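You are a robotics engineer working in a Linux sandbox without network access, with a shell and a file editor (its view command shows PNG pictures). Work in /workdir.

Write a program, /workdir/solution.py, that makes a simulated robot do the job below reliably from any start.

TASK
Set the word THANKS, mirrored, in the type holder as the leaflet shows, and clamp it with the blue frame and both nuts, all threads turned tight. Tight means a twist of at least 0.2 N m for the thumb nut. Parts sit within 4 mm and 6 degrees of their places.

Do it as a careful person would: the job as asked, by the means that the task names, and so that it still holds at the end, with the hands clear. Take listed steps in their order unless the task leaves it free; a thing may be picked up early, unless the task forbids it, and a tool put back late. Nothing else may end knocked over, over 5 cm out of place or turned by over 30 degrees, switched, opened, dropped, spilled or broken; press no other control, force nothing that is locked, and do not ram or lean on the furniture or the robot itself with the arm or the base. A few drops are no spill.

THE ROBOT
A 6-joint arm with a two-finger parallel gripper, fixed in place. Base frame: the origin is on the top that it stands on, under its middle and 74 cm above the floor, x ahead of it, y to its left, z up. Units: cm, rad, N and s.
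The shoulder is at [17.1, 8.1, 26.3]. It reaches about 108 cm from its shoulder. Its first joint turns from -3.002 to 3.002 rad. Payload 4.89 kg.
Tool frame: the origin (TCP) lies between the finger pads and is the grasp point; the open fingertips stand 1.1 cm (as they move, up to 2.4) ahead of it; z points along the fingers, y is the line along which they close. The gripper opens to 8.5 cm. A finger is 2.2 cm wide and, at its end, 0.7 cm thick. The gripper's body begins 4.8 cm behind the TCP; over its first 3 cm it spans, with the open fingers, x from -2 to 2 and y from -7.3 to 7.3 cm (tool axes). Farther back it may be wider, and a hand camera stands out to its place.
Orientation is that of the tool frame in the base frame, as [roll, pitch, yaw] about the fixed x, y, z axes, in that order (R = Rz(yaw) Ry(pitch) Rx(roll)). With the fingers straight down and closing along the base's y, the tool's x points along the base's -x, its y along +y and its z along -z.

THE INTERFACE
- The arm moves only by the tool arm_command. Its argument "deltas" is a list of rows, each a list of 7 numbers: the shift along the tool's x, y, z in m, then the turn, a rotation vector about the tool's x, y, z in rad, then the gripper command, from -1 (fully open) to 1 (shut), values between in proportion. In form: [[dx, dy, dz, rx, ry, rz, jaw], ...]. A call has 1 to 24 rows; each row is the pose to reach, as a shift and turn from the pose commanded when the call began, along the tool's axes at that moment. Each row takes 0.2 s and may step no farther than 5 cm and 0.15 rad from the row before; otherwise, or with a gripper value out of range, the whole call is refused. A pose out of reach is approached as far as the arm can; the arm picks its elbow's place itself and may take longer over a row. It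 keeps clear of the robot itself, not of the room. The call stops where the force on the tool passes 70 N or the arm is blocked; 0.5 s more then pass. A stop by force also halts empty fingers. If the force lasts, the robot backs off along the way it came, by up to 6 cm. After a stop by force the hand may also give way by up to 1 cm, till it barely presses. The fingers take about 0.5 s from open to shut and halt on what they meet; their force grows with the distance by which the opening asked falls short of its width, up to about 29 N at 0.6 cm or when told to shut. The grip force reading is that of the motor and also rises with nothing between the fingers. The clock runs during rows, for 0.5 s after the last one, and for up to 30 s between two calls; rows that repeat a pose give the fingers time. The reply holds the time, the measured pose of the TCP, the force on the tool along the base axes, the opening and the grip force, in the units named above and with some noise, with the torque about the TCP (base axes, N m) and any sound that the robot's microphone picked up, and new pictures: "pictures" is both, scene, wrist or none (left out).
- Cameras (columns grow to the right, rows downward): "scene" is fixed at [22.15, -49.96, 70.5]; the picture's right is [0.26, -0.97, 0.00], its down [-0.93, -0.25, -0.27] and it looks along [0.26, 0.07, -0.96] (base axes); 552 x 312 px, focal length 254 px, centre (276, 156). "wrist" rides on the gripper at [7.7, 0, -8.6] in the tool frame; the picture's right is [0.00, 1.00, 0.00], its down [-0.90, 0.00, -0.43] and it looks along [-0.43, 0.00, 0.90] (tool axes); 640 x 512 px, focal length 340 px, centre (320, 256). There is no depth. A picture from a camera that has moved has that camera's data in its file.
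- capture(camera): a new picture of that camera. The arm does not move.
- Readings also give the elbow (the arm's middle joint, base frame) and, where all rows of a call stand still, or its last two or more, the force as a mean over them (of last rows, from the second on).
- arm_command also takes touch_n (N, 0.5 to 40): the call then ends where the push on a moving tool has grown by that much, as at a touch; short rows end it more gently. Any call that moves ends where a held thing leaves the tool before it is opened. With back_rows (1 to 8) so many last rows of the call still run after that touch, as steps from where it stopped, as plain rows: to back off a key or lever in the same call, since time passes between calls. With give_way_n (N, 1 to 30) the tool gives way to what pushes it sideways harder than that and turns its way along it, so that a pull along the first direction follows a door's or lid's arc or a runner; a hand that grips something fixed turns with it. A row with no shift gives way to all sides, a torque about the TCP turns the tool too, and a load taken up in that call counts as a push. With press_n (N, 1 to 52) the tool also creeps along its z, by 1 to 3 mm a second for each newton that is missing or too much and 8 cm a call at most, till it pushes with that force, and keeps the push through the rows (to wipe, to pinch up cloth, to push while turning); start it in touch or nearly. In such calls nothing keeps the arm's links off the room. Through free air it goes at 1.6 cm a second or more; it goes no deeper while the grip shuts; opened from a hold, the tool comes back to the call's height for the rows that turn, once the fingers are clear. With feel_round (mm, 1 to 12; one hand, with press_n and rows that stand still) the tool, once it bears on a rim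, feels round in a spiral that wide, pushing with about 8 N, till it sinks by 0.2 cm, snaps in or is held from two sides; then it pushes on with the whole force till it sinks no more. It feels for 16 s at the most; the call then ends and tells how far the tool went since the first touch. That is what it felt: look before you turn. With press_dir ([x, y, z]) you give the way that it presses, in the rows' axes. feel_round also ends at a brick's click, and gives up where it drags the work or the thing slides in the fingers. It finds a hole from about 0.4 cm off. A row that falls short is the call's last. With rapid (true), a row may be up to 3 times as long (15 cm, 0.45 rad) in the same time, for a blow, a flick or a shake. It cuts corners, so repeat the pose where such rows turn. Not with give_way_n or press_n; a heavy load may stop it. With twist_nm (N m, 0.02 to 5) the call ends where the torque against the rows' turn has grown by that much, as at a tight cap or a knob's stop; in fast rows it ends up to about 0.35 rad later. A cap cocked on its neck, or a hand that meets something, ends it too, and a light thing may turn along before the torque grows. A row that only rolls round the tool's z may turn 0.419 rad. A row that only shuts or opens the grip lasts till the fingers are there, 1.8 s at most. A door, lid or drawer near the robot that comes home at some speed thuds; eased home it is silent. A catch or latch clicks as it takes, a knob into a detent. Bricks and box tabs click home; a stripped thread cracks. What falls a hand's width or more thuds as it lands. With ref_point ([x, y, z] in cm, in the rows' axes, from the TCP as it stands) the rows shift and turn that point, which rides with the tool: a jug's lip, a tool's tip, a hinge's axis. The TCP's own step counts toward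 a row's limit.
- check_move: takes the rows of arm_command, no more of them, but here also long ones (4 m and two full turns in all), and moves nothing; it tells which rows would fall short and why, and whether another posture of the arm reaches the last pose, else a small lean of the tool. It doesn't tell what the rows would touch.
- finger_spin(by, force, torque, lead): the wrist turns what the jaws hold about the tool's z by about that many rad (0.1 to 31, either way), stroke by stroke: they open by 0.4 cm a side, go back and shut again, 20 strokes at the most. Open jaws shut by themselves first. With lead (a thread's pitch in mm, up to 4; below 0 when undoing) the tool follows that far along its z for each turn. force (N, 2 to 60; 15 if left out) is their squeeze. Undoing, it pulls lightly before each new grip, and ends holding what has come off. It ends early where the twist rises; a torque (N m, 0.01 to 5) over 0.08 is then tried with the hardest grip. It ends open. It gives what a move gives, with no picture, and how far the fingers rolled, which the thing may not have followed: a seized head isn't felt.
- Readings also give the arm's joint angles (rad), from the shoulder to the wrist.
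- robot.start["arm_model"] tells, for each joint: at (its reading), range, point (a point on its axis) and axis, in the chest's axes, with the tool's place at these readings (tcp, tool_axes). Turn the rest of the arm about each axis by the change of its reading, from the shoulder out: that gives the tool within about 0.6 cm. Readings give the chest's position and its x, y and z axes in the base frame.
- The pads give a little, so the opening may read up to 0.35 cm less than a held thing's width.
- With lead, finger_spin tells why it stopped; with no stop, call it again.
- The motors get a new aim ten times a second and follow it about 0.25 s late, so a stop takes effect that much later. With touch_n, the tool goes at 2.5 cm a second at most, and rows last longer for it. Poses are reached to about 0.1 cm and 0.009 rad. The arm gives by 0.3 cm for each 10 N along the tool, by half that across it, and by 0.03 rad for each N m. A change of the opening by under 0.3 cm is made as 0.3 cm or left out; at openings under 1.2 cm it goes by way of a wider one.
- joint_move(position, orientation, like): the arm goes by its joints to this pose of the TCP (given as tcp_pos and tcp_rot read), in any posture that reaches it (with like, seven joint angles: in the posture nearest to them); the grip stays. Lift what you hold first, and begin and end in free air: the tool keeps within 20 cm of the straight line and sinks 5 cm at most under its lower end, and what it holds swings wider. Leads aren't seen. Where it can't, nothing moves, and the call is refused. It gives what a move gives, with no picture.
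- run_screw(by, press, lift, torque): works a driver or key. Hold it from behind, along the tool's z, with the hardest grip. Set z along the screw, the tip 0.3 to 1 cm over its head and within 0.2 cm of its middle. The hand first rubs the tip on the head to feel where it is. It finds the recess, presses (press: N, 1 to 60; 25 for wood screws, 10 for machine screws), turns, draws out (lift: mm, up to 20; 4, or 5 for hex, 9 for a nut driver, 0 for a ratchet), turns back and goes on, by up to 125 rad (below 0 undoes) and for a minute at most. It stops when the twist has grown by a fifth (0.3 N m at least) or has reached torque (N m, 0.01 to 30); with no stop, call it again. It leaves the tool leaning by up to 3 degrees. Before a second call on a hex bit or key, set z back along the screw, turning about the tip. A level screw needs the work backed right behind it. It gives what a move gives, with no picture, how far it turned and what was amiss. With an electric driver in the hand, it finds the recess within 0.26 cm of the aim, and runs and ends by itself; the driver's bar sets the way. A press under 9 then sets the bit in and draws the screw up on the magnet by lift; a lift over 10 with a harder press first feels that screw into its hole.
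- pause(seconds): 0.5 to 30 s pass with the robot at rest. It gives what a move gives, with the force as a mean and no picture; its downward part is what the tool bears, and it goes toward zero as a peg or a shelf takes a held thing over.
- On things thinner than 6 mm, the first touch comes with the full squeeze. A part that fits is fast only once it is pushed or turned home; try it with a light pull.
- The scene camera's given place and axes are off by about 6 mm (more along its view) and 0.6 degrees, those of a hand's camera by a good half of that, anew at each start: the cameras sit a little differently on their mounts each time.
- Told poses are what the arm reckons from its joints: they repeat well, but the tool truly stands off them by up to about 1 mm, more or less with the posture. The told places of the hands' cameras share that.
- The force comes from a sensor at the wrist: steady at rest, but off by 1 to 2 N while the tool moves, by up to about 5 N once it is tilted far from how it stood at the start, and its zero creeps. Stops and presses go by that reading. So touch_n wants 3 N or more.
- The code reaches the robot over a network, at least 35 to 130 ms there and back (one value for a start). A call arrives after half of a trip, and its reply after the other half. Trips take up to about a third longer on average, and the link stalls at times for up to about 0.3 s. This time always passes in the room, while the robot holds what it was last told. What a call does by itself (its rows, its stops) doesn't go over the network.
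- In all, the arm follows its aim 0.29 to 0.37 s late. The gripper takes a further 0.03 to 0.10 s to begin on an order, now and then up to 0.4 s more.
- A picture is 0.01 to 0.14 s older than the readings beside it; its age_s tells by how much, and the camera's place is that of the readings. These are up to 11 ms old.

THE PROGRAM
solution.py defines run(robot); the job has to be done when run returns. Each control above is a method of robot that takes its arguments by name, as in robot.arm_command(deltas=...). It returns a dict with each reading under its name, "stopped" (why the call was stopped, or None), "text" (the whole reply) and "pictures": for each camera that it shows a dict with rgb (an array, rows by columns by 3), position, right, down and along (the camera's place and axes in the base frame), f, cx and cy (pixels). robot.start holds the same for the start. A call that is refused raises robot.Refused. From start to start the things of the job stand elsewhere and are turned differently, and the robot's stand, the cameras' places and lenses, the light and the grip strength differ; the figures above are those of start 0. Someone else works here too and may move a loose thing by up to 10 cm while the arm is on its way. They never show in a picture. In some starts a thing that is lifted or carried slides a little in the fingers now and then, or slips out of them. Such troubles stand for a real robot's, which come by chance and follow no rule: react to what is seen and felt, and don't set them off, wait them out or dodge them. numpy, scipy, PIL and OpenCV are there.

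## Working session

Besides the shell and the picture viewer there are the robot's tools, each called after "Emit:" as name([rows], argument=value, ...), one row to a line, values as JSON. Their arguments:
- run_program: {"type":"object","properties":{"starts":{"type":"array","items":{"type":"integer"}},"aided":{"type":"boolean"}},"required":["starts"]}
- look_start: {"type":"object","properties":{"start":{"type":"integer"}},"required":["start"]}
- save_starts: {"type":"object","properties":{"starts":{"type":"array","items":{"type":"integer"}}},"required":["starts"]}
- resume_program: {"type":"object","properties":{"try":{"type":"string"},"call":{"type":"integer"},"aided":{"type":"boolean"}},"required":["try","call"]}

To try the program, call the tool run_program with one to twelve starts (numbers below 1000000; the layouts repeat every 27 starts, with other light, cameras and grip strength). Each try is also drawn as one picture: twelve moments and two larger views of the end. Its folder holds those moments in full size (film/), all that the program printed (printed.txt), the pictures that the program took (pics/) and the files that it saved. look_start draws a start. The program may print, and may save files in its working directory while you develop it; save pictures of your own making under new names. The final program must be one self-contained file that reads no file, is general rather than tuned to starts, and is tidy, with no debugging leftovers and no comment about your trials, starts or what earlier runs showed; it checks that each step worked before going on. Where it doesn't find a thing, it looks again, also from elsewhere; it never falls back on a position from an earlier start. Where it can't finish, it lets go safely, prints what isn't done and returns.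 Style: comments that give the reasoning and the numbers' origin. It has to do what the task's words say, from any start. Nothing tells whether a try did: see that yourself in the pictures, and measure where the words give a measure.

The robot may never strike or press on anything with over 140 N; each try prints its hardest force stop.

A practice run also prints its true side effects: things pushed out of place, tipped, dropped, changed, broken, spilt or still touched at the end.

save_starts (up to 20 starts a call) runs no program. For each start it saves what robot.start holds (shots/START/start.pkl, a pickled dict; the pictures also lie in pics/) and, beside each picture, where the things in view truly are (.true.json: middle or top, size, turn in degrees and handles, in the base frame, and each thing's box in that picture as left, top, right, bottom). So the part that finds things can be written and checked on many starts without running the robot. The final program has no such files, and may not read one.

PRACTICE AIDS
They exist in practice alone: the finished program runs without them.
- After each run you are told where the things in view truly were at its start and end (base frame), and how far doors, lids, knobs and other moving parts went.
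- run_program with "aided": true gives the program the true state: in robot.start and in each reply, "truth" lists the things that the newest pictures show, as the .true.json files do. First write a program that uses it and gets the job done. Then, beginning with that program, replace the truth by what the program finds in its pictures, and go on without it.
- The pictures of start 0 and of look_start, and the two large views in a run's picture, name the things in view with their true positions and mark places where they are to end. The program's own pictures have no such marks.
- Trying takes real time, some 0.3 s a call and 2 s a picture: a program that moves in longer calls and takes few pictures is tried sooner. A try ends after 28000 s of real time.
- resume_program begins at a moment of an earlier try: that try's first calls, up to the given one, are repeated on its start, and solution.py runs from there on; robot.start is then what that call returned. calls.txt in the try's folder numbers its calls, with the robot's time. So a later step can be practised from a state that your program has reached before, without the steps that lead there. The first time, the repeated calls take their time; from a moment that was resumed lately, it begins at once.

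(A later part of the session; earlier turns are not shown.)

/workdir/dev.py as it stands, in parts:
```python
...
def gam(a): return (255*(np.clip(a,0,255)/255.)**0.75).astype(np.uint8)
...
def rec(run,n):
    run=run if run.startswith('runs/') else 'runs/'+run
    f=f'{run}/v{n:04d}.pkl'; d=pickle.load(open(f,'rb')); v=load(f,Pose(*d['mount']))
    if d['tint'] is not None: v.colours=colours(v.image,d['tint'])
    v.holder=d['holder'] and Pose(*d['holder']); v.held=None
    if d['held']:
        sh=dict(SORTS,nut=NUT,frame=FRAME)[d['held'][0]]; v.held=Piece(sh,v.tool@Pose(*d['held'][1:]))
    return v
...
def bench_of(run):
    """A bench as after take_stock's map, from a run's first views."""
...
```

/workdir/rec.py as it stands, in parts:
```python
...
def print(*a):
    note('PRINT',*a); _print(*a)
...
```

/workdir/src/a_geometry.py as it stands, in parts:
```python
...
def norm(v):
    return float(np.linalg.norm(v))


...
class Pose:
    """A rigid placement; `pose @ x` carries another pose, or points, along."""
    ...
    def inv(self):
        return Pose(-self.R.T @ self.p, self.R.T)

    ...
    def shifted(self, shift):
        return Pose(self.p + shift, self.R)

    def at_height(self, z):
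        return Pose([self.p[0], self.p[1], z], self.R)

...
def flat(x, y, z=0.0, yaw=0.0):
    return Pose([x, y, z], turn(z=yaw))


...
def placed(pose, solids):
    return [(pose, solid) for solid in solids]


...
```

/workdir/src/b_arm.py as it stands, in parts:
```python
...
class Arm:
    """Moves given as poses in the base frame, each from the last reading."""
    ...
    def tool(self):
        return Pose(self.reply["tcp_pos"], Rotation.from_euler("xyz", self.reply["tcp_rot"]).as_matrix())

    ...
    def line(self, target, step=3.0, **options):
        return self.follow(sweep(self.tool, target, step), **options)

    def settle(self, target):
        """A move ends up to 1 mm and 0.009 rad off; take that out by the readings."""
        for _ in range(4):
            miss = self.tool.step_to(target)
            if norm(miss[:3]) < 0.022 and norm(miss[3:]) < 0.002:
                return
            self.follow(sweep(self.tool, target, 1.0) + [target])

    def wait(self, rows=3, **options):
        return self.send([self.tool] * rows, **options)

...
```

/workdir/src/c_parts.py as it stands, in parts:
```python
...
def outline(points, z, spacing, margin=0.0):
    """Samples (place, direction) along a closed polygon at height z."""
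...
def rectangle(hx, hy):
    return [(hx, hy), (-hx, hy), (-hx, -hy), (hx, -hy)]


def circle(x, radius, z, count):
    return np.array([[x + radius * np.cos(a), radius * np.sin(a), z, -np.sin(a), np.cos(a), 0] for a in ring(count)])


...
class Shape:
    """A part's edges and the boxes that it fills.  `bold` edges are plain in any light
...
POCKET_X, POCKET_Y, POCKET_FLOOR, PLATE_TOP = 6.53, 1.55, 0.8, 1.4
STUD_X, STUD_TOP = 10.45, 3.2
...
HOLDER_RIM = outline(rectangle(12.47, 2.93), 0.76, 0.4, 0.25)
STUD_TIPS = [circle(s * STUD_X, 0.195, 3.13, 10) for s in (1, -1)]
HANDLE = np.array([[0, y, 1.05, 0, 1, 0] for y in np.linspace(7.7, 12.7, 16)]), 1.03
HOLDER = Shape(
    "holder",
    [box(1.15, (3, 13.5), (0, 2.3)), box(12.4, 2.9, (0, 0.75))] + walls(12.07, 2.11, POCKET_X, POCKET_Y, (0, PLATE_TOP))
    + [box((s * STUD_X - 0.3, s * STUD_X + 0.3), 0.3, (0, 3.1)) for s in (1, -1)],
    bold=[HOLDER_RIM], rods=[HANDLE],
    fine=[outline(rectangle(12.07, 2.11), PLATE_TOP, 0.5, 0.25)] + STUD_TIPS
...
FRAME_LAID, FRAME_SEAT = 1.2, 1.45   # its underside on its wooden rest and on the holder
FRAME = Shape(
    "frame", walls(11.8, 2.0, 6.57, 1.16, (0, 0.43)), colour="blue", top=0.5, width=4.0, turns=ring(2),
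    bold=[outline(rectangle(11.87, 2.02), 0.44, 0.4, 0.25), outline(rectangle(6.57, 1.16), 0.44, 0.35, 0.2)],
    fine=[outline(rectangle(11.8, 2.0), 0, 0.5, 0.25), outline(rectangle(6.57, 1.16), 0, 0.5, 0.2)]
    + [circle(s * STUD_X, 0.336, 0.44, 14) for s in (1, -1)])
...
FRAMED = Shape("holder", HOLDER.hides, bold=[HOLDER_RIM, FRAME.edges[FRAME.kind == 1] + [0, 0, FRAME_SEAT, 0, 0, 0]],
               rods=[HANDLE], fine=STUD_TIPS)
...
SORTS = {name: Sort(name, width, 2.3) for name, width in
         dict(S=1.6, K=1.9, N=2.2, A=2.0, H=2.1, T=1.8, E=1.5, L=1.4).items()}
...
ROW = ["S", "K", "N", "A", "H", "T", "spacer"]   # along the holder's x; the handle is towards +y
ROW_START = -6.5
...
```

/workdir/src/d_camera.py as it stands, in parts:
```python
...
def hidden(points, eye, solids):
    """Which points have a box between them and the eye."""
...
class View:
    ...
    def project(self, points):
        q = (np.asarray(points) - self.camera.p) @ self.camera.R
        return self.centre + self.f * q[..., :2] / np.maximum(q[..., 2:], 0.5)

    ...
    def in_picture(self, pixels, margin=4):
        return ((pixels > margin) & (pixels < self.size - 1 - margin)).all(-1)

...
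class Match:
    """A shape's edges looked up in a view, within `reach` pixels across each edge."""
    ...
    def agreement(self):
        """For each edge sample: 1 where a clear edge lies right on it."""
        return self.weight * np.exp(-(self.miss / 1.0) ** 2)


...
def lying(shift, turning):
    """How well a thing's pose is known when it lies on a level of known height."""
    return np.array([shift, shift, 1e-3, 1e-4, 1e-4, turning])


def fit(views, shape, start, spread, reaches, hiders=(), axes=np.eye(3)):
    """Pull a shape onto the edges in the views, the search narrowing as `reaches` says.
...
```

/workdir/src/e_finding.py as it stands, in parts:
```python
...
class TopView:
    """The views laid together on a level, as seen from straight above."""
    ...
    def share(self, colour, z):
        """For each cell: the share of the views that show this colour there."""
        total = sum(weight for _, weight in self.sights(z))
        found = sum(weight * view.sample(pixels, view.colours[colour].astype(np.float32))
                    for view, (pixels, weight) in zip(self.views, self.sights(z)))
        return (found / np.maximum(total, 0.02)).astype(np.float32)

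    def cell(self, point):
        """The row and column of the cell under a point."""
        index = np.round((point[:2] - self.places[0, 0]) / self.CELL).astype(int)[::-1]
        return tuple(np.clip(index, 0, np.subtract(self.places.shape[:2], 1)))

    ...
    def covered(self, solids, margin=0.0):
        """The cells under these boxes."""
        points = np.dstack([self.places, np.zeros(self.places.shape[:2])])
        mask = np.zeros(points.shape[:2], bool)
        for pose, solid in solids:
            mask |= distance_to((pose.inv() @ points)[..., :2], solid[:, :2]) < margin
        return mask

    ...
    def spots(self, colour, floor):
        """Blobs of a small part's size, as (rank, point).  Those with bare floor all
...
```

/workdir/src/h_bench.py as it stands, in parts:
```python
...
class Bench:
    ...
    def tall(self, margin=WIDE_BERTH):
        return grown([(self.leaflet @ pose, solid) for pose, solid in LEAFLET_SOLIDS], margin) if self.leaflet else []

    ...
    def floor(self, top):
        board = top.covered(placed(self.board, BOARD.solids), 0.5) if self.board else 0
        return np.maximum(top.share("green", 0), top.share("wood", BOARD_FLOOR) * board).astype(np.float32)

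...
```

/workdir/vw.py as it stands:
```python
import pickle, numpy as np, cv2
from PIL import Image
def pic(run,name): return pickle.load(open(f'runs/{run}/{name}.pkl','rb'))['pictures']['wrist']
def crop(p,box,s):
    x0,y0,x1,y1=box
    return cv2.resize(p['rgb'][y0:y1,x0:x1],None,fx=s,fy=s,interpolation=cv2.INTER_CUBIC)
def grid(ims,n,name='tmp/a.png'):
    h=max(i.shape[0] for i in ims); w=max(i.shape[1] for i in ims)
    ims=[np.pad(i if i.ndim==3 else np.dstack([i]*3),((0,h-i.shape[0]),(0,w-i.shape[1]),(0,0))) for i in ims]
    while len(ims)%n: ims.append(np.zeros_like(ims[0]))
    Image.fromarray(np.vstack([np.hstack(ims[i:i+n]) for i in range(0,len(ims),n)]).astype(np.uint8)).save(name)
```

```bash
cd /workdir && grep -E 'examined|find|survey' runs/019_start3/notes.txt | cut -c1-120 | head -50; cat > tmp/a6.py <<'E'
exec(open('dev.py').read())
b=bench_of('019_start3')
for s in b.spots:
    if s.rank>0.1: print(s.colour,round(s.rank,2),np.round(s.point,1))
ims=[gam(v.image).copy() for v in b.views[:7]]
for im,v in zip(ims,b.views):
    for p in ([11.1,-89.2,1.3],[11.1,-84.5,1.3]):
        cv2.circle(im,tuple(int(x) for x in v.project(np.array(p))),14,(255,0,0),1)
Image.fromarray(np.vstack([np.hstack([ims[0],ims[1]]),np.hstack([ims[5],ims[6]])])).save('tmp/a4.png')
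E
python3 tmp/a6.py
```

```text
0 STEP finding the parts 0.0
16 find leaflet 0.97 [0.44]
16 find holder 0.95 [0.73]
16 find board 0.95 [0.51, 0.43]
16 find frame 0.97 [0.58]
16 survey (18.0,-57.0,0.00 y-60 t0) (28.6,-31.7,1.20 y18 t0) (6.0,-64.8,0.00 y93 t0) (25.4,-80.7,0.00 y-180 t0)
28 examined brass 0.74 L@(19.0,-80.5,0.80 y89 t0) m0.72
32 examined brass 0.63 T@(11.1,-84.5,-0.00 y91 t0) m0.77
36 examined brass 0.69 E@(31.8,-80.5,0.80 y90 t0) m0.77
40 examined brass 0.51 K@(42.4,-79.6,-0.00 y-77 t0) m0.81
44 examined brass 0.56 N@(42.8,-85.9,-0.00 y-86 t0) m0.85
48 examined brass 0.27 S@(41.5,-70.1,-0.00 y-37 t0) m0.79
52 examined brass 0.45 A@(39.5,-65.4,-0.00 y-67 t0) m0.82
62 examined brass 0.64 brass@(20.9,13.4,1.55 y0 t173) m0.60
239 find leaflet 0.97 [0.59]
239 find holder 0.88 [0.79]
239 find board 0.96 [0.75, 0.59]
256 find leaflet 0.97 [0.55]
256 find holder 0.88 [0.82]
256 find board 0.96 [0.79, 0.75]
267 examined brass 0.67 brass@(21.3,14.1,-0.05 y174 t19) m0.59
279 examined brass 0.16 brass@(20.8,16.2,0.07 y0 t158) m0.59
299 find leaflet 0.98 [0.6]
299 find holder 0.88 [0.79]
299 find board 0.96 [0.71, 0.54]
317 find leaflet 0.97 [0.58]
317 find holder 0.88 [0.77]
317 find board 0.96 [0.74, 0.55]
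328 examined brass 0.35 brass@(21.0,13.1,-0.41 y-176 t42) m0.60
344 find leaflet 0.97 [0.54]
344 find holder 0.88 [0.83]
344 find board 0.96 [0.82, 0.76]
348 examined brass 0.62 H@(11.1,-89.2,-0.00 y-74 t0) m0.77
465 examined dark 0.46 spacer@(26.2,-93.3,-0.00 y-5 t0) m0.79
557 examined grey 1.02 nut@(41.1,-43.8,-0.00 y-0 t0) m0.83
600 find leaflet 0.98 [0.59]
600 find holder 0.7 [0.8]
600 find board 0.96 [0.73, 0.54]
635 find leaflet 0.99 [0.55]
635 find holder 0.7 [0.73]
635 find board 0.96 [0.79, 0.62]
687 examined grey 1.02 nut@(25.1,-11.8,-0.00 y0 t0) m0.88
brass 0.56 [ 42.4 -84.8   1.7]
brass 0.63 [ 12.  -83.6   1.7]
brass 0.74 [ 19.2 -80.    1.7]
brass 0.69 [ 31.6 -80.    1.7]
brass 0.51 [ 42.  -78.8   1.7]
brass 0.27 [ 41.6 -69.2   1.7]
brass 0.45 [ 40.4 -64.8   1.7]
brass 0.64 [21.6 11.2  1.7]
dark 0.44 [ 26.4 -92.8   1.3]
dark 0.58 [-22.  -25.6   1.3]
dark 0.48 [28.8  6.   1.3]
dark 0.2 [22.4 11.6  1.3]
grey 0.12 [ 22.  -67.2   1.3]
grey 0.12 [ 24.8 -65.6   1.3]
grey 0.11 [ 11.2 -48.    1.3]
grey 0.12 [ 14.  -46.4   1.3]
grey 1.03 [ 41.2 -43.6   1.3]
grey 0.32 [-22.  -33.6   1.3]
grey 0.43 [-22.  -28.8   1.3]
grey 0.99 [ 25.2 -12.    1.3]
grey 0.46 [21.6 -4.8  1.3]
grey 0.33 [21.2  2.8  1.3]
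grey 0.11 [26.  10.   1.3]
grey 0.52 [20.8 13.6  1.3]
```

View /workdir/tmp/a4.png

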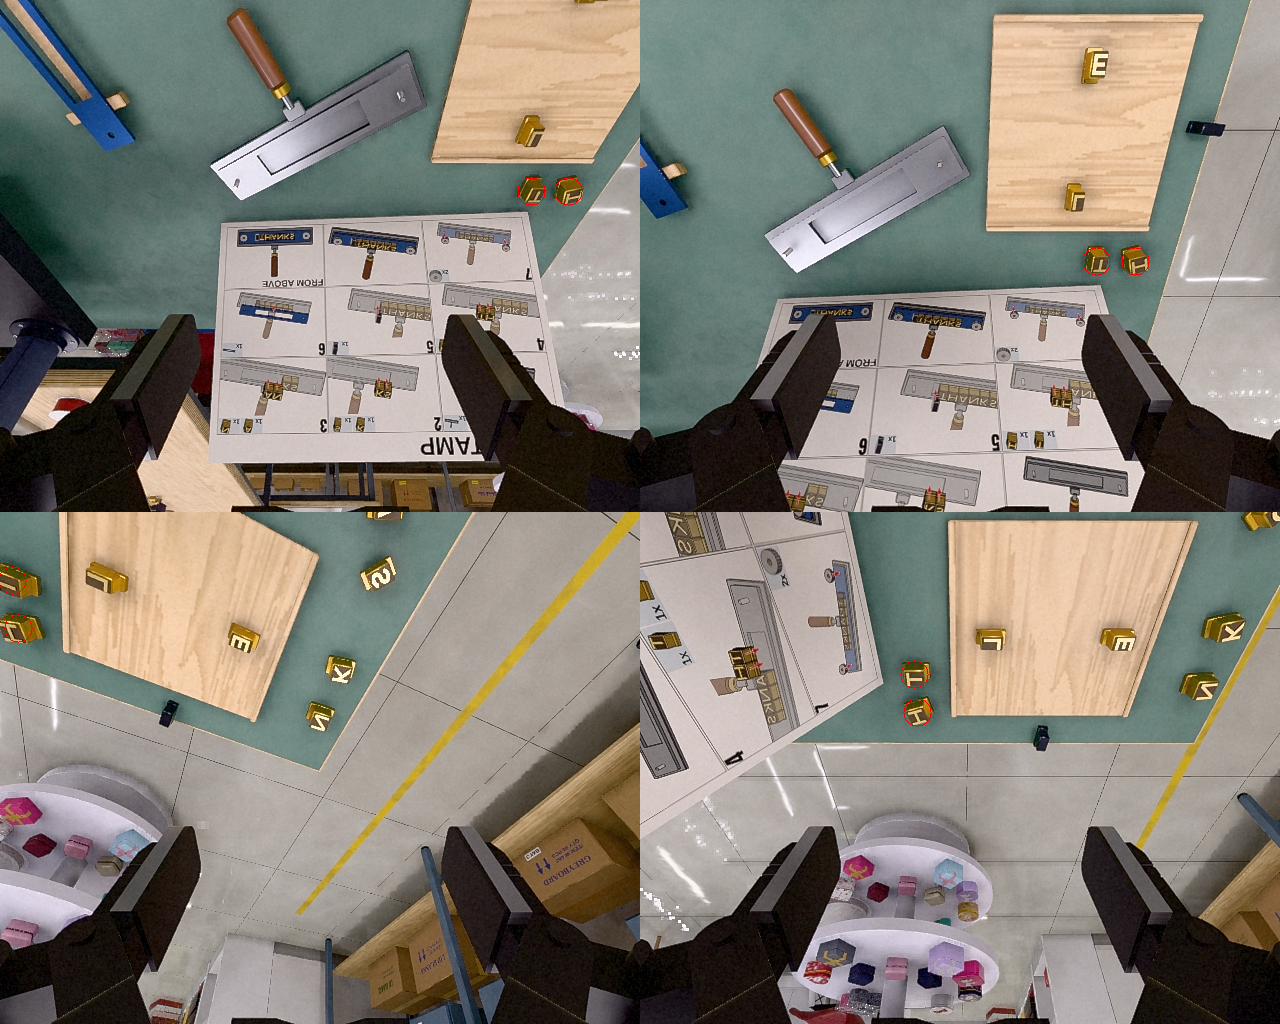

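```bash
cd /workdir && cat > tmp/a7.py <<'E'
exec(open('dev.py').read())
b=bench_of('019_start3')
top=b.map
p=np.array([11.1,-89.2,1.7])
print(b.on_table[top.cell(p)], top.covered(b.tall(0)[1:2],0.6)[top.cell(p)])
for r,q in top.spots('brass',b.floor(top)):
    if norm(q-p)<8: print(r,q,b.on_table[top.cell(q)])
t7=TopView(b.views[:7])
g=t7.share('green',0)
im=np.dstack([t7.share('brass',1.7),g,(b.on_table>0)*0.5])
Image.fromarray((im.clip(0,1)*255).astype(np.uint8)).resize((235*3,335*3),0).save('tmp/a4.png')
E
python3 tmp/a7.py
```

```text
-2.325734829902416 False
0.578948974609375 [ 12.  -88.4   1.7] -1.2646180629727723
0.634321928024292 [ 12.  -83.6   1.7] 3.0961362361911
```

View /workdir/tmp/a4.png

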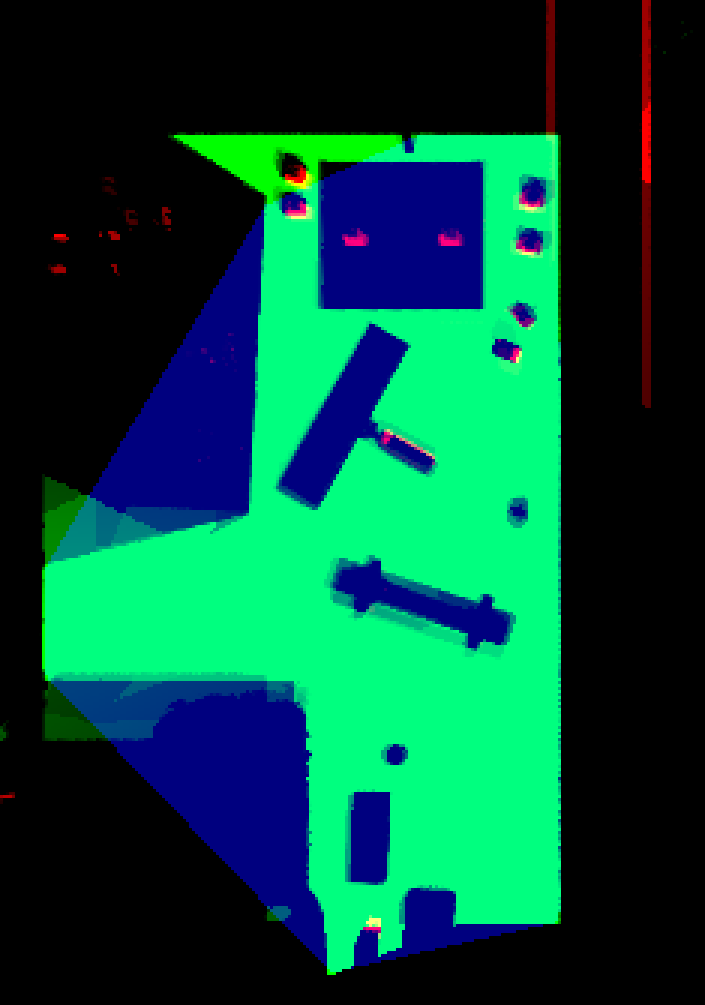

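```bash
cd /workdir && cat > tmp/a8.py <<'E'
exec(open('dev.py').read())
ims=[]
for run,n in (('019_start2',506),('019_start3',579),('019_start3',614),('019_start27',434)):
    v=rec(run,n); pose=v.holder
    hid=(v.held.solids if v.held else [])
    x=-6.5; 
    for nm in ROW:
        s=SORTS[nm]; hid=hid+placed(pose@Pose([x+s.half,0,0.8]),s.solids); x+=2*s.half
    hid+=placed(pose@Pose([0,0,FRAME_SEAT]),FRAME.solids)
    pose,met=fit([v],FRAMED,pose,lying(0.3,0.02),(8,6,4,3,2),hid); print(met)
    im=cv2.resize(gam(v.image),None,fx=1.5,fy=1.5)
    sh=FRAMED
    points, ways = pose @ sh.edges[:, :3], sh.edges[:, 3:] @ pose.R.T
    aside = np.cross(ways, points - v.camera.p)
    points = points + aside * (sh.aside / (np.linalg.norm(aside, axis=1) + 1e-9))[:, None]
    px=v.project(points); keep=(sh.kind>=1)&v.in_picture(px,5); keep&=~hidden(points,v.camera.p,placed(pose,sh.hides)+v.hand+hid)
    m=Match(v,sh,pose,2,hid,1)
    for u,a in zip(px[keep],m.agreement()):
        cv2.circle(im,tuple(int(c) for c in (u+0.5)*1.5*16-8),24,(int(255*(1-a)),int(255*a),0),-1,cv2.LINE_AA,4)
    ims.append(im)
Image.fromarray(np.vstack([np.hstack(ims[:2]),np.hstack(ims[2:])])).save('tmp/a4.png')
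E
python3 tmp/a8.py
```

```text
0.39127679285900197
0.5410263775970264
0.5090916471892287
0.46858216626871146
```

View /workdir/tmp/a4.png

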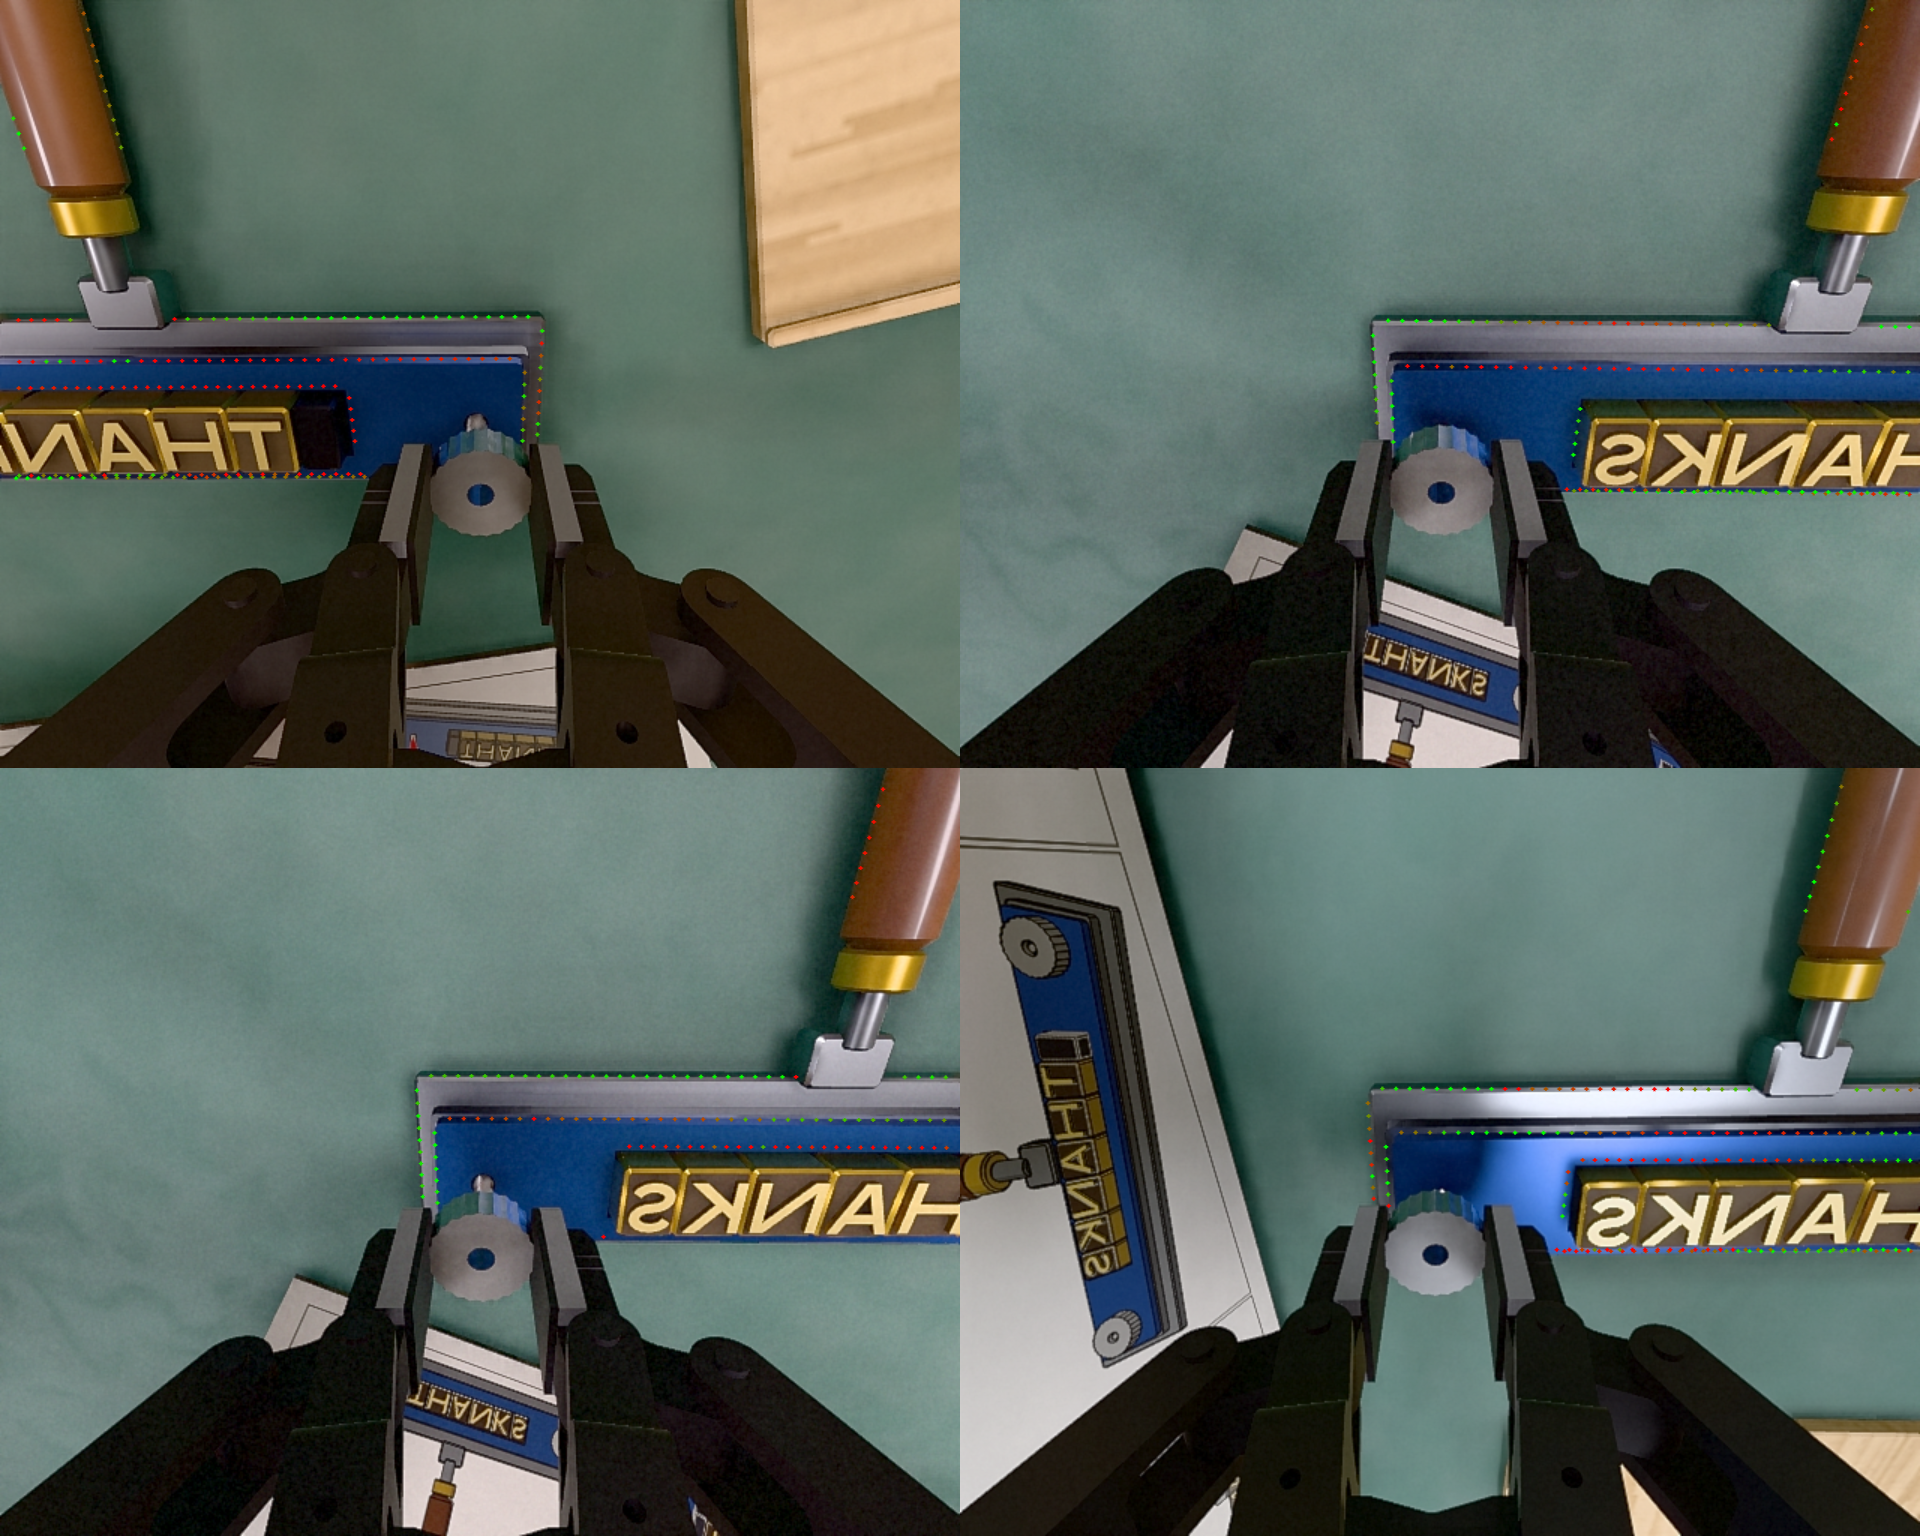

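```bash
cd /workdir && cat > tmp/a9.py <<'E'
exec(open('dev.py').read())
import re
xs=ROW_START+np.cumsum([2*SORTS[n].half for n in ROW])-[SORTS[n].half for n in ROW]
faces=[SORTS[n].edges[SORTS[n].kind==2]+[x,0,POCKET_FLOOR,0,0,0] for n,x in zip(ROW,xs)]
fo=outline(rectangle(11.87,2.02),0.44+FRAME_SEAT,0.4,0.25)
V=dict(old=FRAMED,
  faces=Shape('h',HOLDER.hides,bold=[HOLDER_RIM],rods=[HANDLE],bright=faces,fine=STUD_TIPS+[fo]),
  faces3=Shape('h',HOLDER.hides,bold=[HOLDER_RIM],rods=[HANDLE],bright=[f[::4] for f in faces],fine=STUD_TIPS+[fo]),
  rim=Shape('h',HOLDER.hides,bold=[HOLDER_RIM],rods=[HANDLE],fine=STUD_TIPS+[fo]))
for run in sorted(glob.glob('runs/019*'))+['runs/018_start1']:
    L=open(run+'/notes.txt').read().splitlines()
    st=[int(l.split()[0]) for l in L if 'STEP screwing' in l]
    if not st: continue
    print(run)
    for l in L:
        n=int(l.split()[0])
        if n>st[0] and l.split()[1]=='lowered': print('   ',l[:50])
        if n>st[0] and l.split()[1]=='holder':
            v=rec(run,n); P=v.holder; hid=(v.held.solids if v.held else [])
            for nm,x in zip(ROW,xs): hid=hid+placed(P@Pose([x,0,0.8]),SORTS[nm].solids)
            hid+=placed(P@Pose([0,0,FRAME_SEAT]),FRAME.solids)
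            sx=np.sign((P.inv()@v.tool.p)[0])*STUD_X
            s='%4d %s'%(n,'H' if v.held else ' ')
            for k,sh in V.items():
                p,m=fit([v],sh,P,lying(0.3,0.02),(8,6,4,3,2),hid)
                mb=max(fit([v],sh,P@flat(*d),lying(0.3,0.02),(8,6,4,3,2),hid)[1] for d in ((1.2,0,0,0),(0,1.2,0,0)))
                q=p@[sx,0,3]
                s+=' | %.2f %.2f  %6.2f %6.2f'%(m,mb,q[0],q[1])
            print(s)
E
python3 tmp/a9.py
```

```text
Traceback (most recent call last):
  File "/workdir/tmp/a9.py", line 7, in <module>
    faces=Shape('h',HOLDER.hides,bold=[HOLDER_RIM],rods=[HANDLE],bright=faces,fine=STUD_TIPS+[fo]),
          ~~~~~^^^^^^^^^^^^^^^^^^^^^^^^^^^^^^^^^^^^^^^^^^^^^^^^^^^^^^^^^^^^^^^^^^^^^^^^^^^^^^^^^^^
  File "solution_all", line 392, in __init__
ValueError: all the input array dimensions except for the concatenation axis must match exactly, but along dimension 1, the array at index 0 has size 2 and the array at index 10 has size 0
```

```bash
cd /workdir && sed -i 's/for n,x in zip(ROW,xs)\]$/for n,x in zip(ROW[:6],xs)]/' tmp/a9.py && python3 tmp/a9.py
```

```text
runs/019_start10
 418 H | 0.63 0.58   31.01 -62.48 | 0.80 0.25   31.02 -62.55 | 0.65 0.44   31.01 -62.55 | 0.82 0.69   31.01 -62.48
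 424 H | 0.65 0.52   30.98 -62.49 | 0.80 0.25   30.99 -62.59 | 0.64 0.42   30.99 -62.59 | 0.79 0.60   30.99 -62.48
    434 lowered [0.00 -0.07 0.03] [-0.2, 0.4, -0.8]
 458 H | 0.88 0.68   31.42 -41.69 | 0.79 0.27   31.34 -41.62 | 0.77 0.42   31.40 -41.63 | 0.89 0.60   31.41 -41.68
 460 H | 0.89 0.67   31.40 -41.70 | 0.78 0.31   31.31 -41.62 | 0.76 0.42   31.38 -41.63 | 0.81 0.55   31.39 -41.85
 466 H | 0.80 0.63   31.43 -41.70 | 0.74 0.24   31.31 -41.62 | 0.68 0.31   31.31 -41.61 | 0.73 0.41   31.42 -41.69
    476 lowered [-0.00 -0.01 0.51] [-1.2, 1.0, -0.5]
 479 H | 0.79 0.61   31.42 -41.71 | 0.77 0.29   31.27 -41.63 | 0.70 0.33   31.27 -41.62 | 0.75 0.44   31.41 -41.70
    489 lowered [-0.02 0.01 0.83] [0.0, 0.3, 0.2]
 492 H | 0.80 0.62   31.41 -41.70 | 0.79 0.26   31.30 -41.62 | 0.71 0.32   31.26 -41.61 | 0.77 0.43   31.41 -41.69
    502 lowered [-0.04 -0.06 0.68] [-0.1, -0.3, 0.3]
 505 H | 0.81 0.64   31.41 -41.70 | 0.78 0.29   31.24 -41.60 | 0.75 0.40   31.24 -41.60 | 0.75 0.59   31.41 -41.70
    515 lowered [0.01 0.01 0.73] [0.1, -0.1, 0.6]
 518 H | 0.83 0.65   31.41 -41.70 | 0.77 0.29   31.27 -41.61 | 0.71 0.38   31.26 -41.61 | 0.81 0.49   31.41 -41.71
    528 lowered [0.01 -0.01 0.21] [-0.3, 0.0, 0.0]
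 535   | 0.66 0.67   31.04 -62.48 | 0.81 0.27   31.01 -62.55 | 0.67 0.34   31.01 -62.55 | 0.69 0.53   31.04 -62.45
 549   | 0.85 0.66   31.37 -41.67 | 0.80 0.32   31.35 -41.59 | 0.74 0.44   31.35 -41.62 | 0.87 0.61   31.37 -41.66
 569   | 0.81 0.64   31.35 -41.63 | 0.78 0.29   31.30 -41.55 | 0.68 0.40   31.33 -41.57 | 0.78 0.54   31.34 -41.63
runs/019_start2
 467 H | 0.53 0.55   26.24 -52.60 | 0.78 0.29   26.19 -52.54 | 0.64 0.41   26.21 -52.55 | 0.71 0.55   26.24 -52.63
 473 H | 0.69 0.57   26.14 -52.58 | 0.81 0.29   26.16 -52.54 | 0.72 0.44   26.17 -52.55 | 0.76 0.71   26.25 -52.55
    483 lowered [0.01 0.02 0.07] [-0.5, 1.2, 0.4]
 506 H | 0.39 0.53   22.14 -72.95 | 0.81 0.29   22.07 -72.96 | 0.72 0.40   22.11 -72.97 | 0.70 0.47   22.15 -73.01
 541 H | 0.50 0.55   22.16 -73.05 | 0.80 0.29   22.13 -73.00 | 0.70 0.38   22.16 -73.01 | 0.69 0.49   22.18 -73.06
 547 H | 0.52 0.56   22.17 -73.05 | 0.80 0.29   22.12 -72.97 | 0.69 0.37   22.17 -72.99 | 0.64 0.43   22.21 -73.07
    557 lowered [-0.00 -0.04 0.58] [0.6, 0.8, 0.2]
 560 H | 0.55 0.55   22.14 -73.07 | 0.78 0.29   22.12 -72.99 | 0.68 0.36   22.14 -73.00 | 0.64 0.44   22.18 -73.09
    570 lowered [0.03 -0.03 0.74] [0.8, 1.0, 0.4]
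 573 H | 0.55 0.57   22.10 -73.06 | 0.81 0.25   22.08 -73.00 | 0.69 0.35   22.12 -73.01 | 0.64 0.41   22.15 -73.09
    583 lowered [0.01 -0.03 0.72] [0.6, 1.0, 0.1]
 586 H | 0.53 0.56   22.10 -73.02 | 0.80 0.27   22.09 -72.99 | 0.73 0.37   22.11 -73.00 | 0.66 0.42   22.14 -73.05
    596 lowered [0.01 0.01 0.16] [0.2, 1.4, -2.4]
 603   | 0.48 0.56   26.24 -52.49 | 0.80 0.31   26.18 -52.43 | 0.71 0.43   26.18 -52.43 | 0.66 0.54   26.27 -52.48
 618   | 0.57 0.51   22.04 -72.96 | 0.85 0.34   22.02 -72.94 | 0.79 0.45   22.03 -72.94 | 0.76 0.57   22.04 -72.96
runs/019_start27
 426 H | 0.61 0.52   16.42 -59.18 | 0.87 0.28   16.33 -59.07 | 0.78 0.43   16.33 -59.03 | 0.68 0.59   16.38 -58.99
 432 H | 0.53 0.49   16.25 -58.98 | 0.86 0.30   16.32 -59.05 | 0.74 0.41   16.31 -59.00 | 0.74 0.65   16.29 -58.95
 434 H | 0.47 0.52   16.23 -58.96 | 0.83 0.28   16.32 -59.06 | 0.58 0.37   16.31 -58.97 | 0.78 0.66   16.38 -58.98
    444 lowered [0.02 -0.07 0.65] [0.4, 0.0, 0.1]
 447 H | 0.52 0.53   16.27 -59.01 | 0.86 0.27   16.35 -59.07 | 0.62 0.24   16.34 -59.00 | 0.82 0.66   16.40 -58.97
    457 lowered [0.02 -0.05 0.67] [0.8, 0.4, 0.5]
 460 H | 0.53 0.52   16.26 -59.03 | 0.86 0.29   16.32 -59.06 | 0.66 0.36   16.31 -59.00 | 0.85 0.71   16.37 -58.98
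    470 lowered [0.00 0.03 0.17] [0.3, 0.2, 0.8]
 517 H | 0.51 0.48   37.17 -58.09 | 0.74 0.22   37.23 -58.10 | 0.65 0.35   37.21 -58.07 | 0.90 0.50   37.18 -58.09
 519 H | 0.50 0.50   37.16 -58.07 | 0.76 0.23   37.23 -58.07 | 0.61 0.32   37.22 -58.04 | 0.59 0.45   37.15 -58.04
 525 H | 0.50 0.32   37.15 -58.10 | 0.74 0.25   37.20 -58.11 | 0.59 0.33   37.18 -58.04 | 0.55 0.41   37.16 -58.04
    535 lowered [-0.02 0.02 0.06] [-0.8, -0.4, -1.9]
 542   | 0.60 0.46   16.38 -58.88 | 0.91 0.44   16.34 -58.87 | 0.85 0.50   16.34 -58.86 | 0.83 0.67   16.39 -58.88
 556   | 0.54 0.36   37.20 -57.97 | 0.80 0.27   37.23 -57.84 | 0.61 0.37   37.22 -57.80 | 0.72 0.51   37.19 -57.80
runs/019_start3
 571 H | 0.58 0.50   12.85 -47.67 | 0.82 0.30   12.78 -47.63 | 0.70 0.45   12.83 -47.61 | 0.86 0.58   12.85 -47.67
 573 H | 0.53 0.60   12.88 -47.66 | 0.79 0.31   12.81 -47.63 | 0.69 0.42   12.85 -47.61 | 0.65 0.57   12.88 -47.67
 579 H | 0.54 0.59   12.85 -47.65 | 0.79 0.34   12.78 -47.58 | 0.71 0.43   12.80 -47.57 | 0.61 0.50   12.86 -47.64
 614 H | 0.51 0.48   12.89 -47.65 | 0.82 0.29   12.79 -47.61 | 0.72 0.38   12.83 -47.58 | 0.79 0.61   12.87 -47.66
 649 H | 0.56 0.49   12.87 -47.69 | 0.80 0.28   12.81 -47.63 | 0.73 0.50   12.85 -47.62 | 0.82 0.77   12.88 -47.69
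 655 H | 0.46 0.58   12.85 -47.66 | 0.83 0.35   12.78 -47.60 | 0.74 0.46   12.80 -47.58 | 0.52 0.55   12.85 -47.66
    665 lowered [-0.05 0.03 0.61] [-1.4, -1.3, -0.5]
 668 H | 0.51 0.59   12.86 -47.66 | 0.81 0.34   12.79 -47.62 | 0.70 0.44   12.81 -47.60 | 0.59 0.48   12.86 -47.67
    678 lowered [0.00 0.04 0.15] [-0.4, -1.0, -0.3]
 718 H | 0.71 0.61   22.95 -65.74 | 0.84 0.26   23.11 -65.82 | 0.70 0.40   23.07 -65.84 | 0.61 0.44   23.04 -65.72
 720 H | 0.71 0.65   22.93 -65.75 | 0.86 0.28   23.08 -65.81 | 0.67 0.43   23.05 -65.83 | 0.55 0.41   23.03 -65.72
 726 H | 0.74 0.64   22.93 -65.76 | 0.84 0.26   23.08 -65.81 | 0.75 0.44   23.01 -65.85 | 0.57 0.57   23.03 -65.71
    736 lowered [0.03 0.03 0.01] [1.2, -3.9, -1.6]
 743   | 0.74 0.44   13.02 -47.48 | 0.78 0.26   13.05 -47.40 | 0.59 0.41   13.12 -47.38 | 0.72 0.64   13.14 -47.42
 761   | 0.65 0.54   23.04 -65.70 | 0.86 0.34   23.14 -65.75 | 0.79 0.44   23.13 -65.76 | 0.63 0.52   23.08 -65.67
runs/019_start4
 606 H | 0.84 0.85   45.79 -54.10 | 0.85 0.26   45.76 -54.13 | 0.76 0.34   45.76 -54.09 | 0.80 0.78   45.79 -54.09
 612 H | 0.75 0.76   45.74 -54.08 | 0.85 0.28   45.79 -54.15 | 0.72 0.40   45.80 -54.09 | 0.75 0.69   45.82 -54.09
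    622 lowered [-0.03 -0.01 0.04] [-0.1, 1.0, 0.0]
 645 H | 0.73 0.52   25.10 -51.21 | 0.76 0.33   24.99 -51.19 | 0.65 0.41   25.01 -51.20 | 0.78 0.55   25.10 -51.21
 651 H | 0.80 0.69   25.09 -51.21 | 0.74 0.32   24.98 -51.18 | 0.60 0.38   24.99 -51.19 | 0.67 0.57   25.09 -51.21
    661 lowered [-0.04 0.04 0.12] [-0.2, 0.9, -0.5]
 668   | 0.67 0.67   45.81 -53.80 | 0.88 0.29   45.82 -53.83 | 0.80 0.39   45.83 -53.81 | 0.74 0.61   45.82 -53.80
 686   | 0.68 0.56   25.14 -50.89 | 0.75 0.33   25.01 -50.92 | 0.61 0.45   25.06 -50.94 | 0.78 0.60   25.14 -50.91
runs/019_start5
 476 H | 0.69 0.67   30.28 -68.40 | 0.83 0.33   30.24 -68.47 | 0.73 0.37   30.26 -68.46 | 0.73 0.44   30.28 -68.40
 482 H | 0.80 0.78   30.27 -68.41 | 0.85 0.33   30.24 -68.47 | 0.77 0.41   30.26 -68.46 | 0.89 0.51   30.28 -68.40
    492 lowered [-0.03 0.01 0.49] [-0.5, 0.9, -0.2]
 495 H | 0.82 0.82   30.27 -68.38 | 0.88 0.37   30.25 -68.42 | 0.78 0.50   30.26 -68.41 | 0.79 0.74   30.27 -68.39
 497 H | 0.80 0.78   30.29 -68.38 | 0.84 0.33   30.26 -68.46 | 0.78 0.42   30.28 -68.45 | 0.87 0.73   30.30 -68.38
    507 lowered [0.10 -0.03 0.83] [-0.3, 0.1, 0.4]
 510 H | 0.76 0.73   30.25 -68.38 | 0.85 0.38   30.23 -68.45 | 0.79 0.52   30.24 -68.45 | 0.78 0.71   30.26 -68.38
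    520 lowered [-0.06 -0.02 0.20] [-0.6, -0.3, -0.2]
 543 H | 0.67 0.44   29.27 -47.60 | 0.85 0.29   29.17 -47.55 | 0.79 0.35   29.19 -47.56 | 0.64 0.40   29.26 -47.60
 549 H | 0.73 0.56   29.28 -47.59 | 0.85 0.33   29.19 -47.55 | 0.81 0.41   29.20 -47.55 | 0.70 0.50   29.21 -47.53
    559 lowered [-0.02 0.04 0.51] [-0.8, 0.0, -0.1]
 562 H | 0.76 0.59   29.27 -47.58 | 0.87 0.32   29.18 -47.52 | 0.77 0.41   29.19 -47.52 | 0.70 0.50   29.21 -47.52
    572 lowered [-0.03 0.06 0.81] [-0.2, 0.0, 0.6]
 575 H | 0.70 0.55   29.29 -47.57 | 0.83 0.30   29.20 -47.54 | 0.74 0.41   29.23 -47.53 | 0.70 0.48   29.23 -47.51
    585 lowered [0.02 0.00 0.71] [-0.6, 0.0, 0.3]
 588 H | 0.74 0.59   29.28 -47.59 | 0.83 0.33   29.19 -47.55 | 0.77 0.42   29.21 -47.55 | 0.76 0.55   29.21 -47.52
    598 lowered [0.05 0.05 0.70] [-0.4, 0.1, -0.2]
 601 H | 0.75 0.57   29.26 -47.59 | 0.87 0.30   29.16 -47.54 | 0.78 0.39   29.17 -47.54 | 0.74 0.49   29.19 -47.53
    611 lowered [0.01 0.01 0.21] [-0.7, -0.1, -0.1]
 618   | 0.74 0.71   30.38 -68.32 | 0.83 0.34   30.34 -68.36 | 0.72 0.45   30.36 -68.35 | 0.69 0.45   30.37 -68.30
 632   | 0.72 0.54   29.22 -47.54 | 0.88 0.39   29.13 -47.49 | 0.83 0.49   29.14 -47.49 | 0.82 0.58   29.17 -47.52Traceback (most recent call last):
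  File "/workdir/tmp/a9.py", line 11, in <module>
    L=open(run+'/notes.txt').read().splitlines()
      ~~~~^^^^^^^^^^^^^^^^^^
FileNotFoundError: [Errno 2] No such file or directory: 'runs/018_start1/notes.txt'
```

```bash
cd /workdir && cat > exp_feel.py <<'E'

def run(robot):
    arm=Arm(robot); arm.jaw=1.0
    t0=arm.tool
    print('start',t0.p,arm.opening)
    for dx,dy,press,feel in ((0,0,8,3),(0.1,0.1,8,3),(0.2,0,8,3),(0,0.25,8,3),(-0.3,0,8,3),(0,-0.3,8,4),(0,0,9,0),(-0.1,0,9,0)):
        t=t0.shifted([dx,dy,0]); arm.settle(t)
        s=arm.line(t.shifted([0,0,-1.3]),0.1,touch_n=4)
        print('\n',dx,dy,'touch',np.round(arm.tool.p-t0.p,2),s)
        o=dict(press_n=press)
        if feel: o['feel_round']=feel
        tt=arm.reply['t']
        arm.wait(6,**o)
        print('  ->',np.round(arm.tool.p-t0.p,2),round(arm.reply['t']-tt,1),arm.reply['force'],arm.reply['text'].split('chest axes')[-1].split('\n',1)[-1][:300].replace('\n','; '), arm.reply['stopped'])
        arm.line(arm.tool.at_height(t0.p[2]),0.3)
        if arm.opening<1: break
E
cat src/a_geometry.py src/b_arm.py exp_feel.py > solution.py; sed -n 545,552p runs/019_start5/calls.txt
```

```text
545 1068.1 s arm_command
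546 1069.2 s arm_command
547 1070.2 s arm_command
548 1071.3 s arm_command
549 1072.4 s arm_command
550 1073.5 s arm_command
551 1074.6 s arm_command
552 1075.7 s arm_command
```

Emit:
resume_program(try="019_start5", call=549)

```text
start 5: the program ran to its end; ended at 1168 s after 52 calls; force stops 0; side effects: type nut is still touched; picture: runs/021_start5/film.png
truly, at the start (base frame, cm): type holder middle [24.5, -58.2, 1.6], turned 93.0 degrees; brass letter s middle [21.6, -93.6, 2.1], turned -1.0 degrees; brass letter k middle [28.9, -95.9, 1.0], turned -76.0 degrees; brass letter n middle [16.5, -89.4, 2.1], turned 125.0 degrees; brass letter a middle [40.3, -66.0, 1.3], turned -124.0 degrees; brass letter h middle [40.3, -84.5, 1.3], turned 127.0 degrees; brass letter t middle [37.8, -50.3, 1.3], turned -178.0 degrees; steel spacer middle [43.8, -72.9, 1.1], turned -36.0 degrees; clamp frame middle [27.4, -34.0, 1.5], turned 159.0 degrees; thumb nut middle [48.0, -26.7, 0.7], turned 20.0 degrees; thumb nut middle [36.0, -24.5, 0.7], turned 159.0 degrees; leaflet middle [-4.1, -48.6, 13.3], turned 92.0 degrees; frame rest middle [27.4, -34.0, 0.6], turned 159.0 degrees
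truly, at the end (base frame, cm): type holder middle [24.6, -58.1, 1.6], turned 93.0 degrees; brass letter s middle [30.2, -63.5, 2.0], turned 93.0 degrees; brass letter k middle [30.1, -61.7, 2.1], turned 93.0 degrees; brass letter n middle [29.9, -59.7, 2.1], turned -87.0 degrees; brass letter a middle [29.8, -57.6, 2.1], turned 93.0 degrees; brass letter h middle [29.7, -55.5, 2.1], turned 93.0 degrees; brass letter t middle [29.6, -53.6, 2.1], turned 93.0 degrees; steel spacer middle [29.5, -52.0, 1.9], turned -87.0 degrees; clamp frame middle [29.8, -57.8, 1.8], turned 93.0 degrees; thumb nut middle [30.4, -68.2, 2.6], turned -27.0 degrees; thumb nut middle [29.1, -47.5, 3.9], turned -102.0 degrees; frame rest middle [27.4, -34.0, 0.6], turned 159.0 degrees; leaflet middle [-4.1, -48.6, 13.3], turned 92.0 degrees; brass letter e middle [29.9, -84.0, 2.1], turned 94.0 degrees; type board middle [23.6, -84.5, 0.6], turned 94.0 degrees; brass letter l middle [17.2, -84.9, 2.1], turned 94.0 degrees
n, or is held from two sides; the commanded pose is now the measured one

 0.2 0 touch [ 0.24 -0.02 -0.48] stopped in row 8: the force on the tool changed by as much as was asked; the commanded pose now lies on the row's line, as far along as the tool got
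  -> [ 0.05  0.06 -1.06] 5.0 [0.3, -0.7, 1.3] stopped in row 6: it sank and bears again, or is held from two sides; the commanded pose is now the measured one stopped in row 6: it sank and bears again, or is held from two sides; the commanded pose is now the measured one

 0 0.25 touch [ 0.02  0.23 -0.5 ] stopped in row 7: the force on the tool changed by as much as was asked; the commanded pose now lies on the row's line, as far along as the tool got
  -> [ 0.05  0.11 -1.1 ] 3.2 [-0.1, -0.9, 1.0] stopped in row 6: it sank and bears again, or is held from two sides; the commanded pose is now the measured one stopped in row 6: it sank and bears again, or is held from two sides; the commanded pose is now the measured one

 -0.3 0 touch [-0.25  0.01 -0.51] stopped in row 7: the force on the tool changed by as much as was asked; the commanded pose now lies on the row's line, as far along as the tool got
  -> [-0.03  0.08 -1.08] 4.4 [0.3, 0.1, 0.9] stopped in row 6: it sank and bears again, or is held from two sides; the commanded pose is now the measured one stopped in row 6: it sank and bears again, or is held from two sides; the commanded pose is now the measured one

 0 -0.3 touch [-0.02 -0.28 -0.51] stopped in row 8: the force on the tool changed by as much as was asked; the commanded pose now lies on the row's line, as far along as the tool got
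  -> [-0.01  0.1  -1.09] 6.3 [-0.1, -0.7, 0.9] stopped in row 6: it sank and bears again, or is held from two sides; the commanded pose is now the measured one stopped in row 6: it sank and bears again, or is held from two sides; the commanded pose is now the measured one

 0 0 touch [-0.02  0.02 -0.59] stopped in row 8: the force on the tool changed by as much as was asked; the commanded pose now lies on the row's line, as far along as the tool got
  -> [ 0.    0.09 -1.1 ] 1.9 [-1.2, 7.6, 9.7] : [[1.0, 0.0, 0.0001], [0.0, 1.0, -0.0001], [-0.0001, 0.0001, 1.0]] None

 -0.1 0 touch [-0.12  0.   -0.52] stopped in row 8: the force on the tool changed by as much as was asked; the commanded pose now lies on the row's line, as far along as the tool got
  -> [-0.12 -0.02 -0.53] 1.9 [-1.3, 1.5, 8.3] : [[1.0, 0.0, 0.0001], [0.0, 1.0, -0.0001], [-0.0001, 0.0001, 1.0]] None
```

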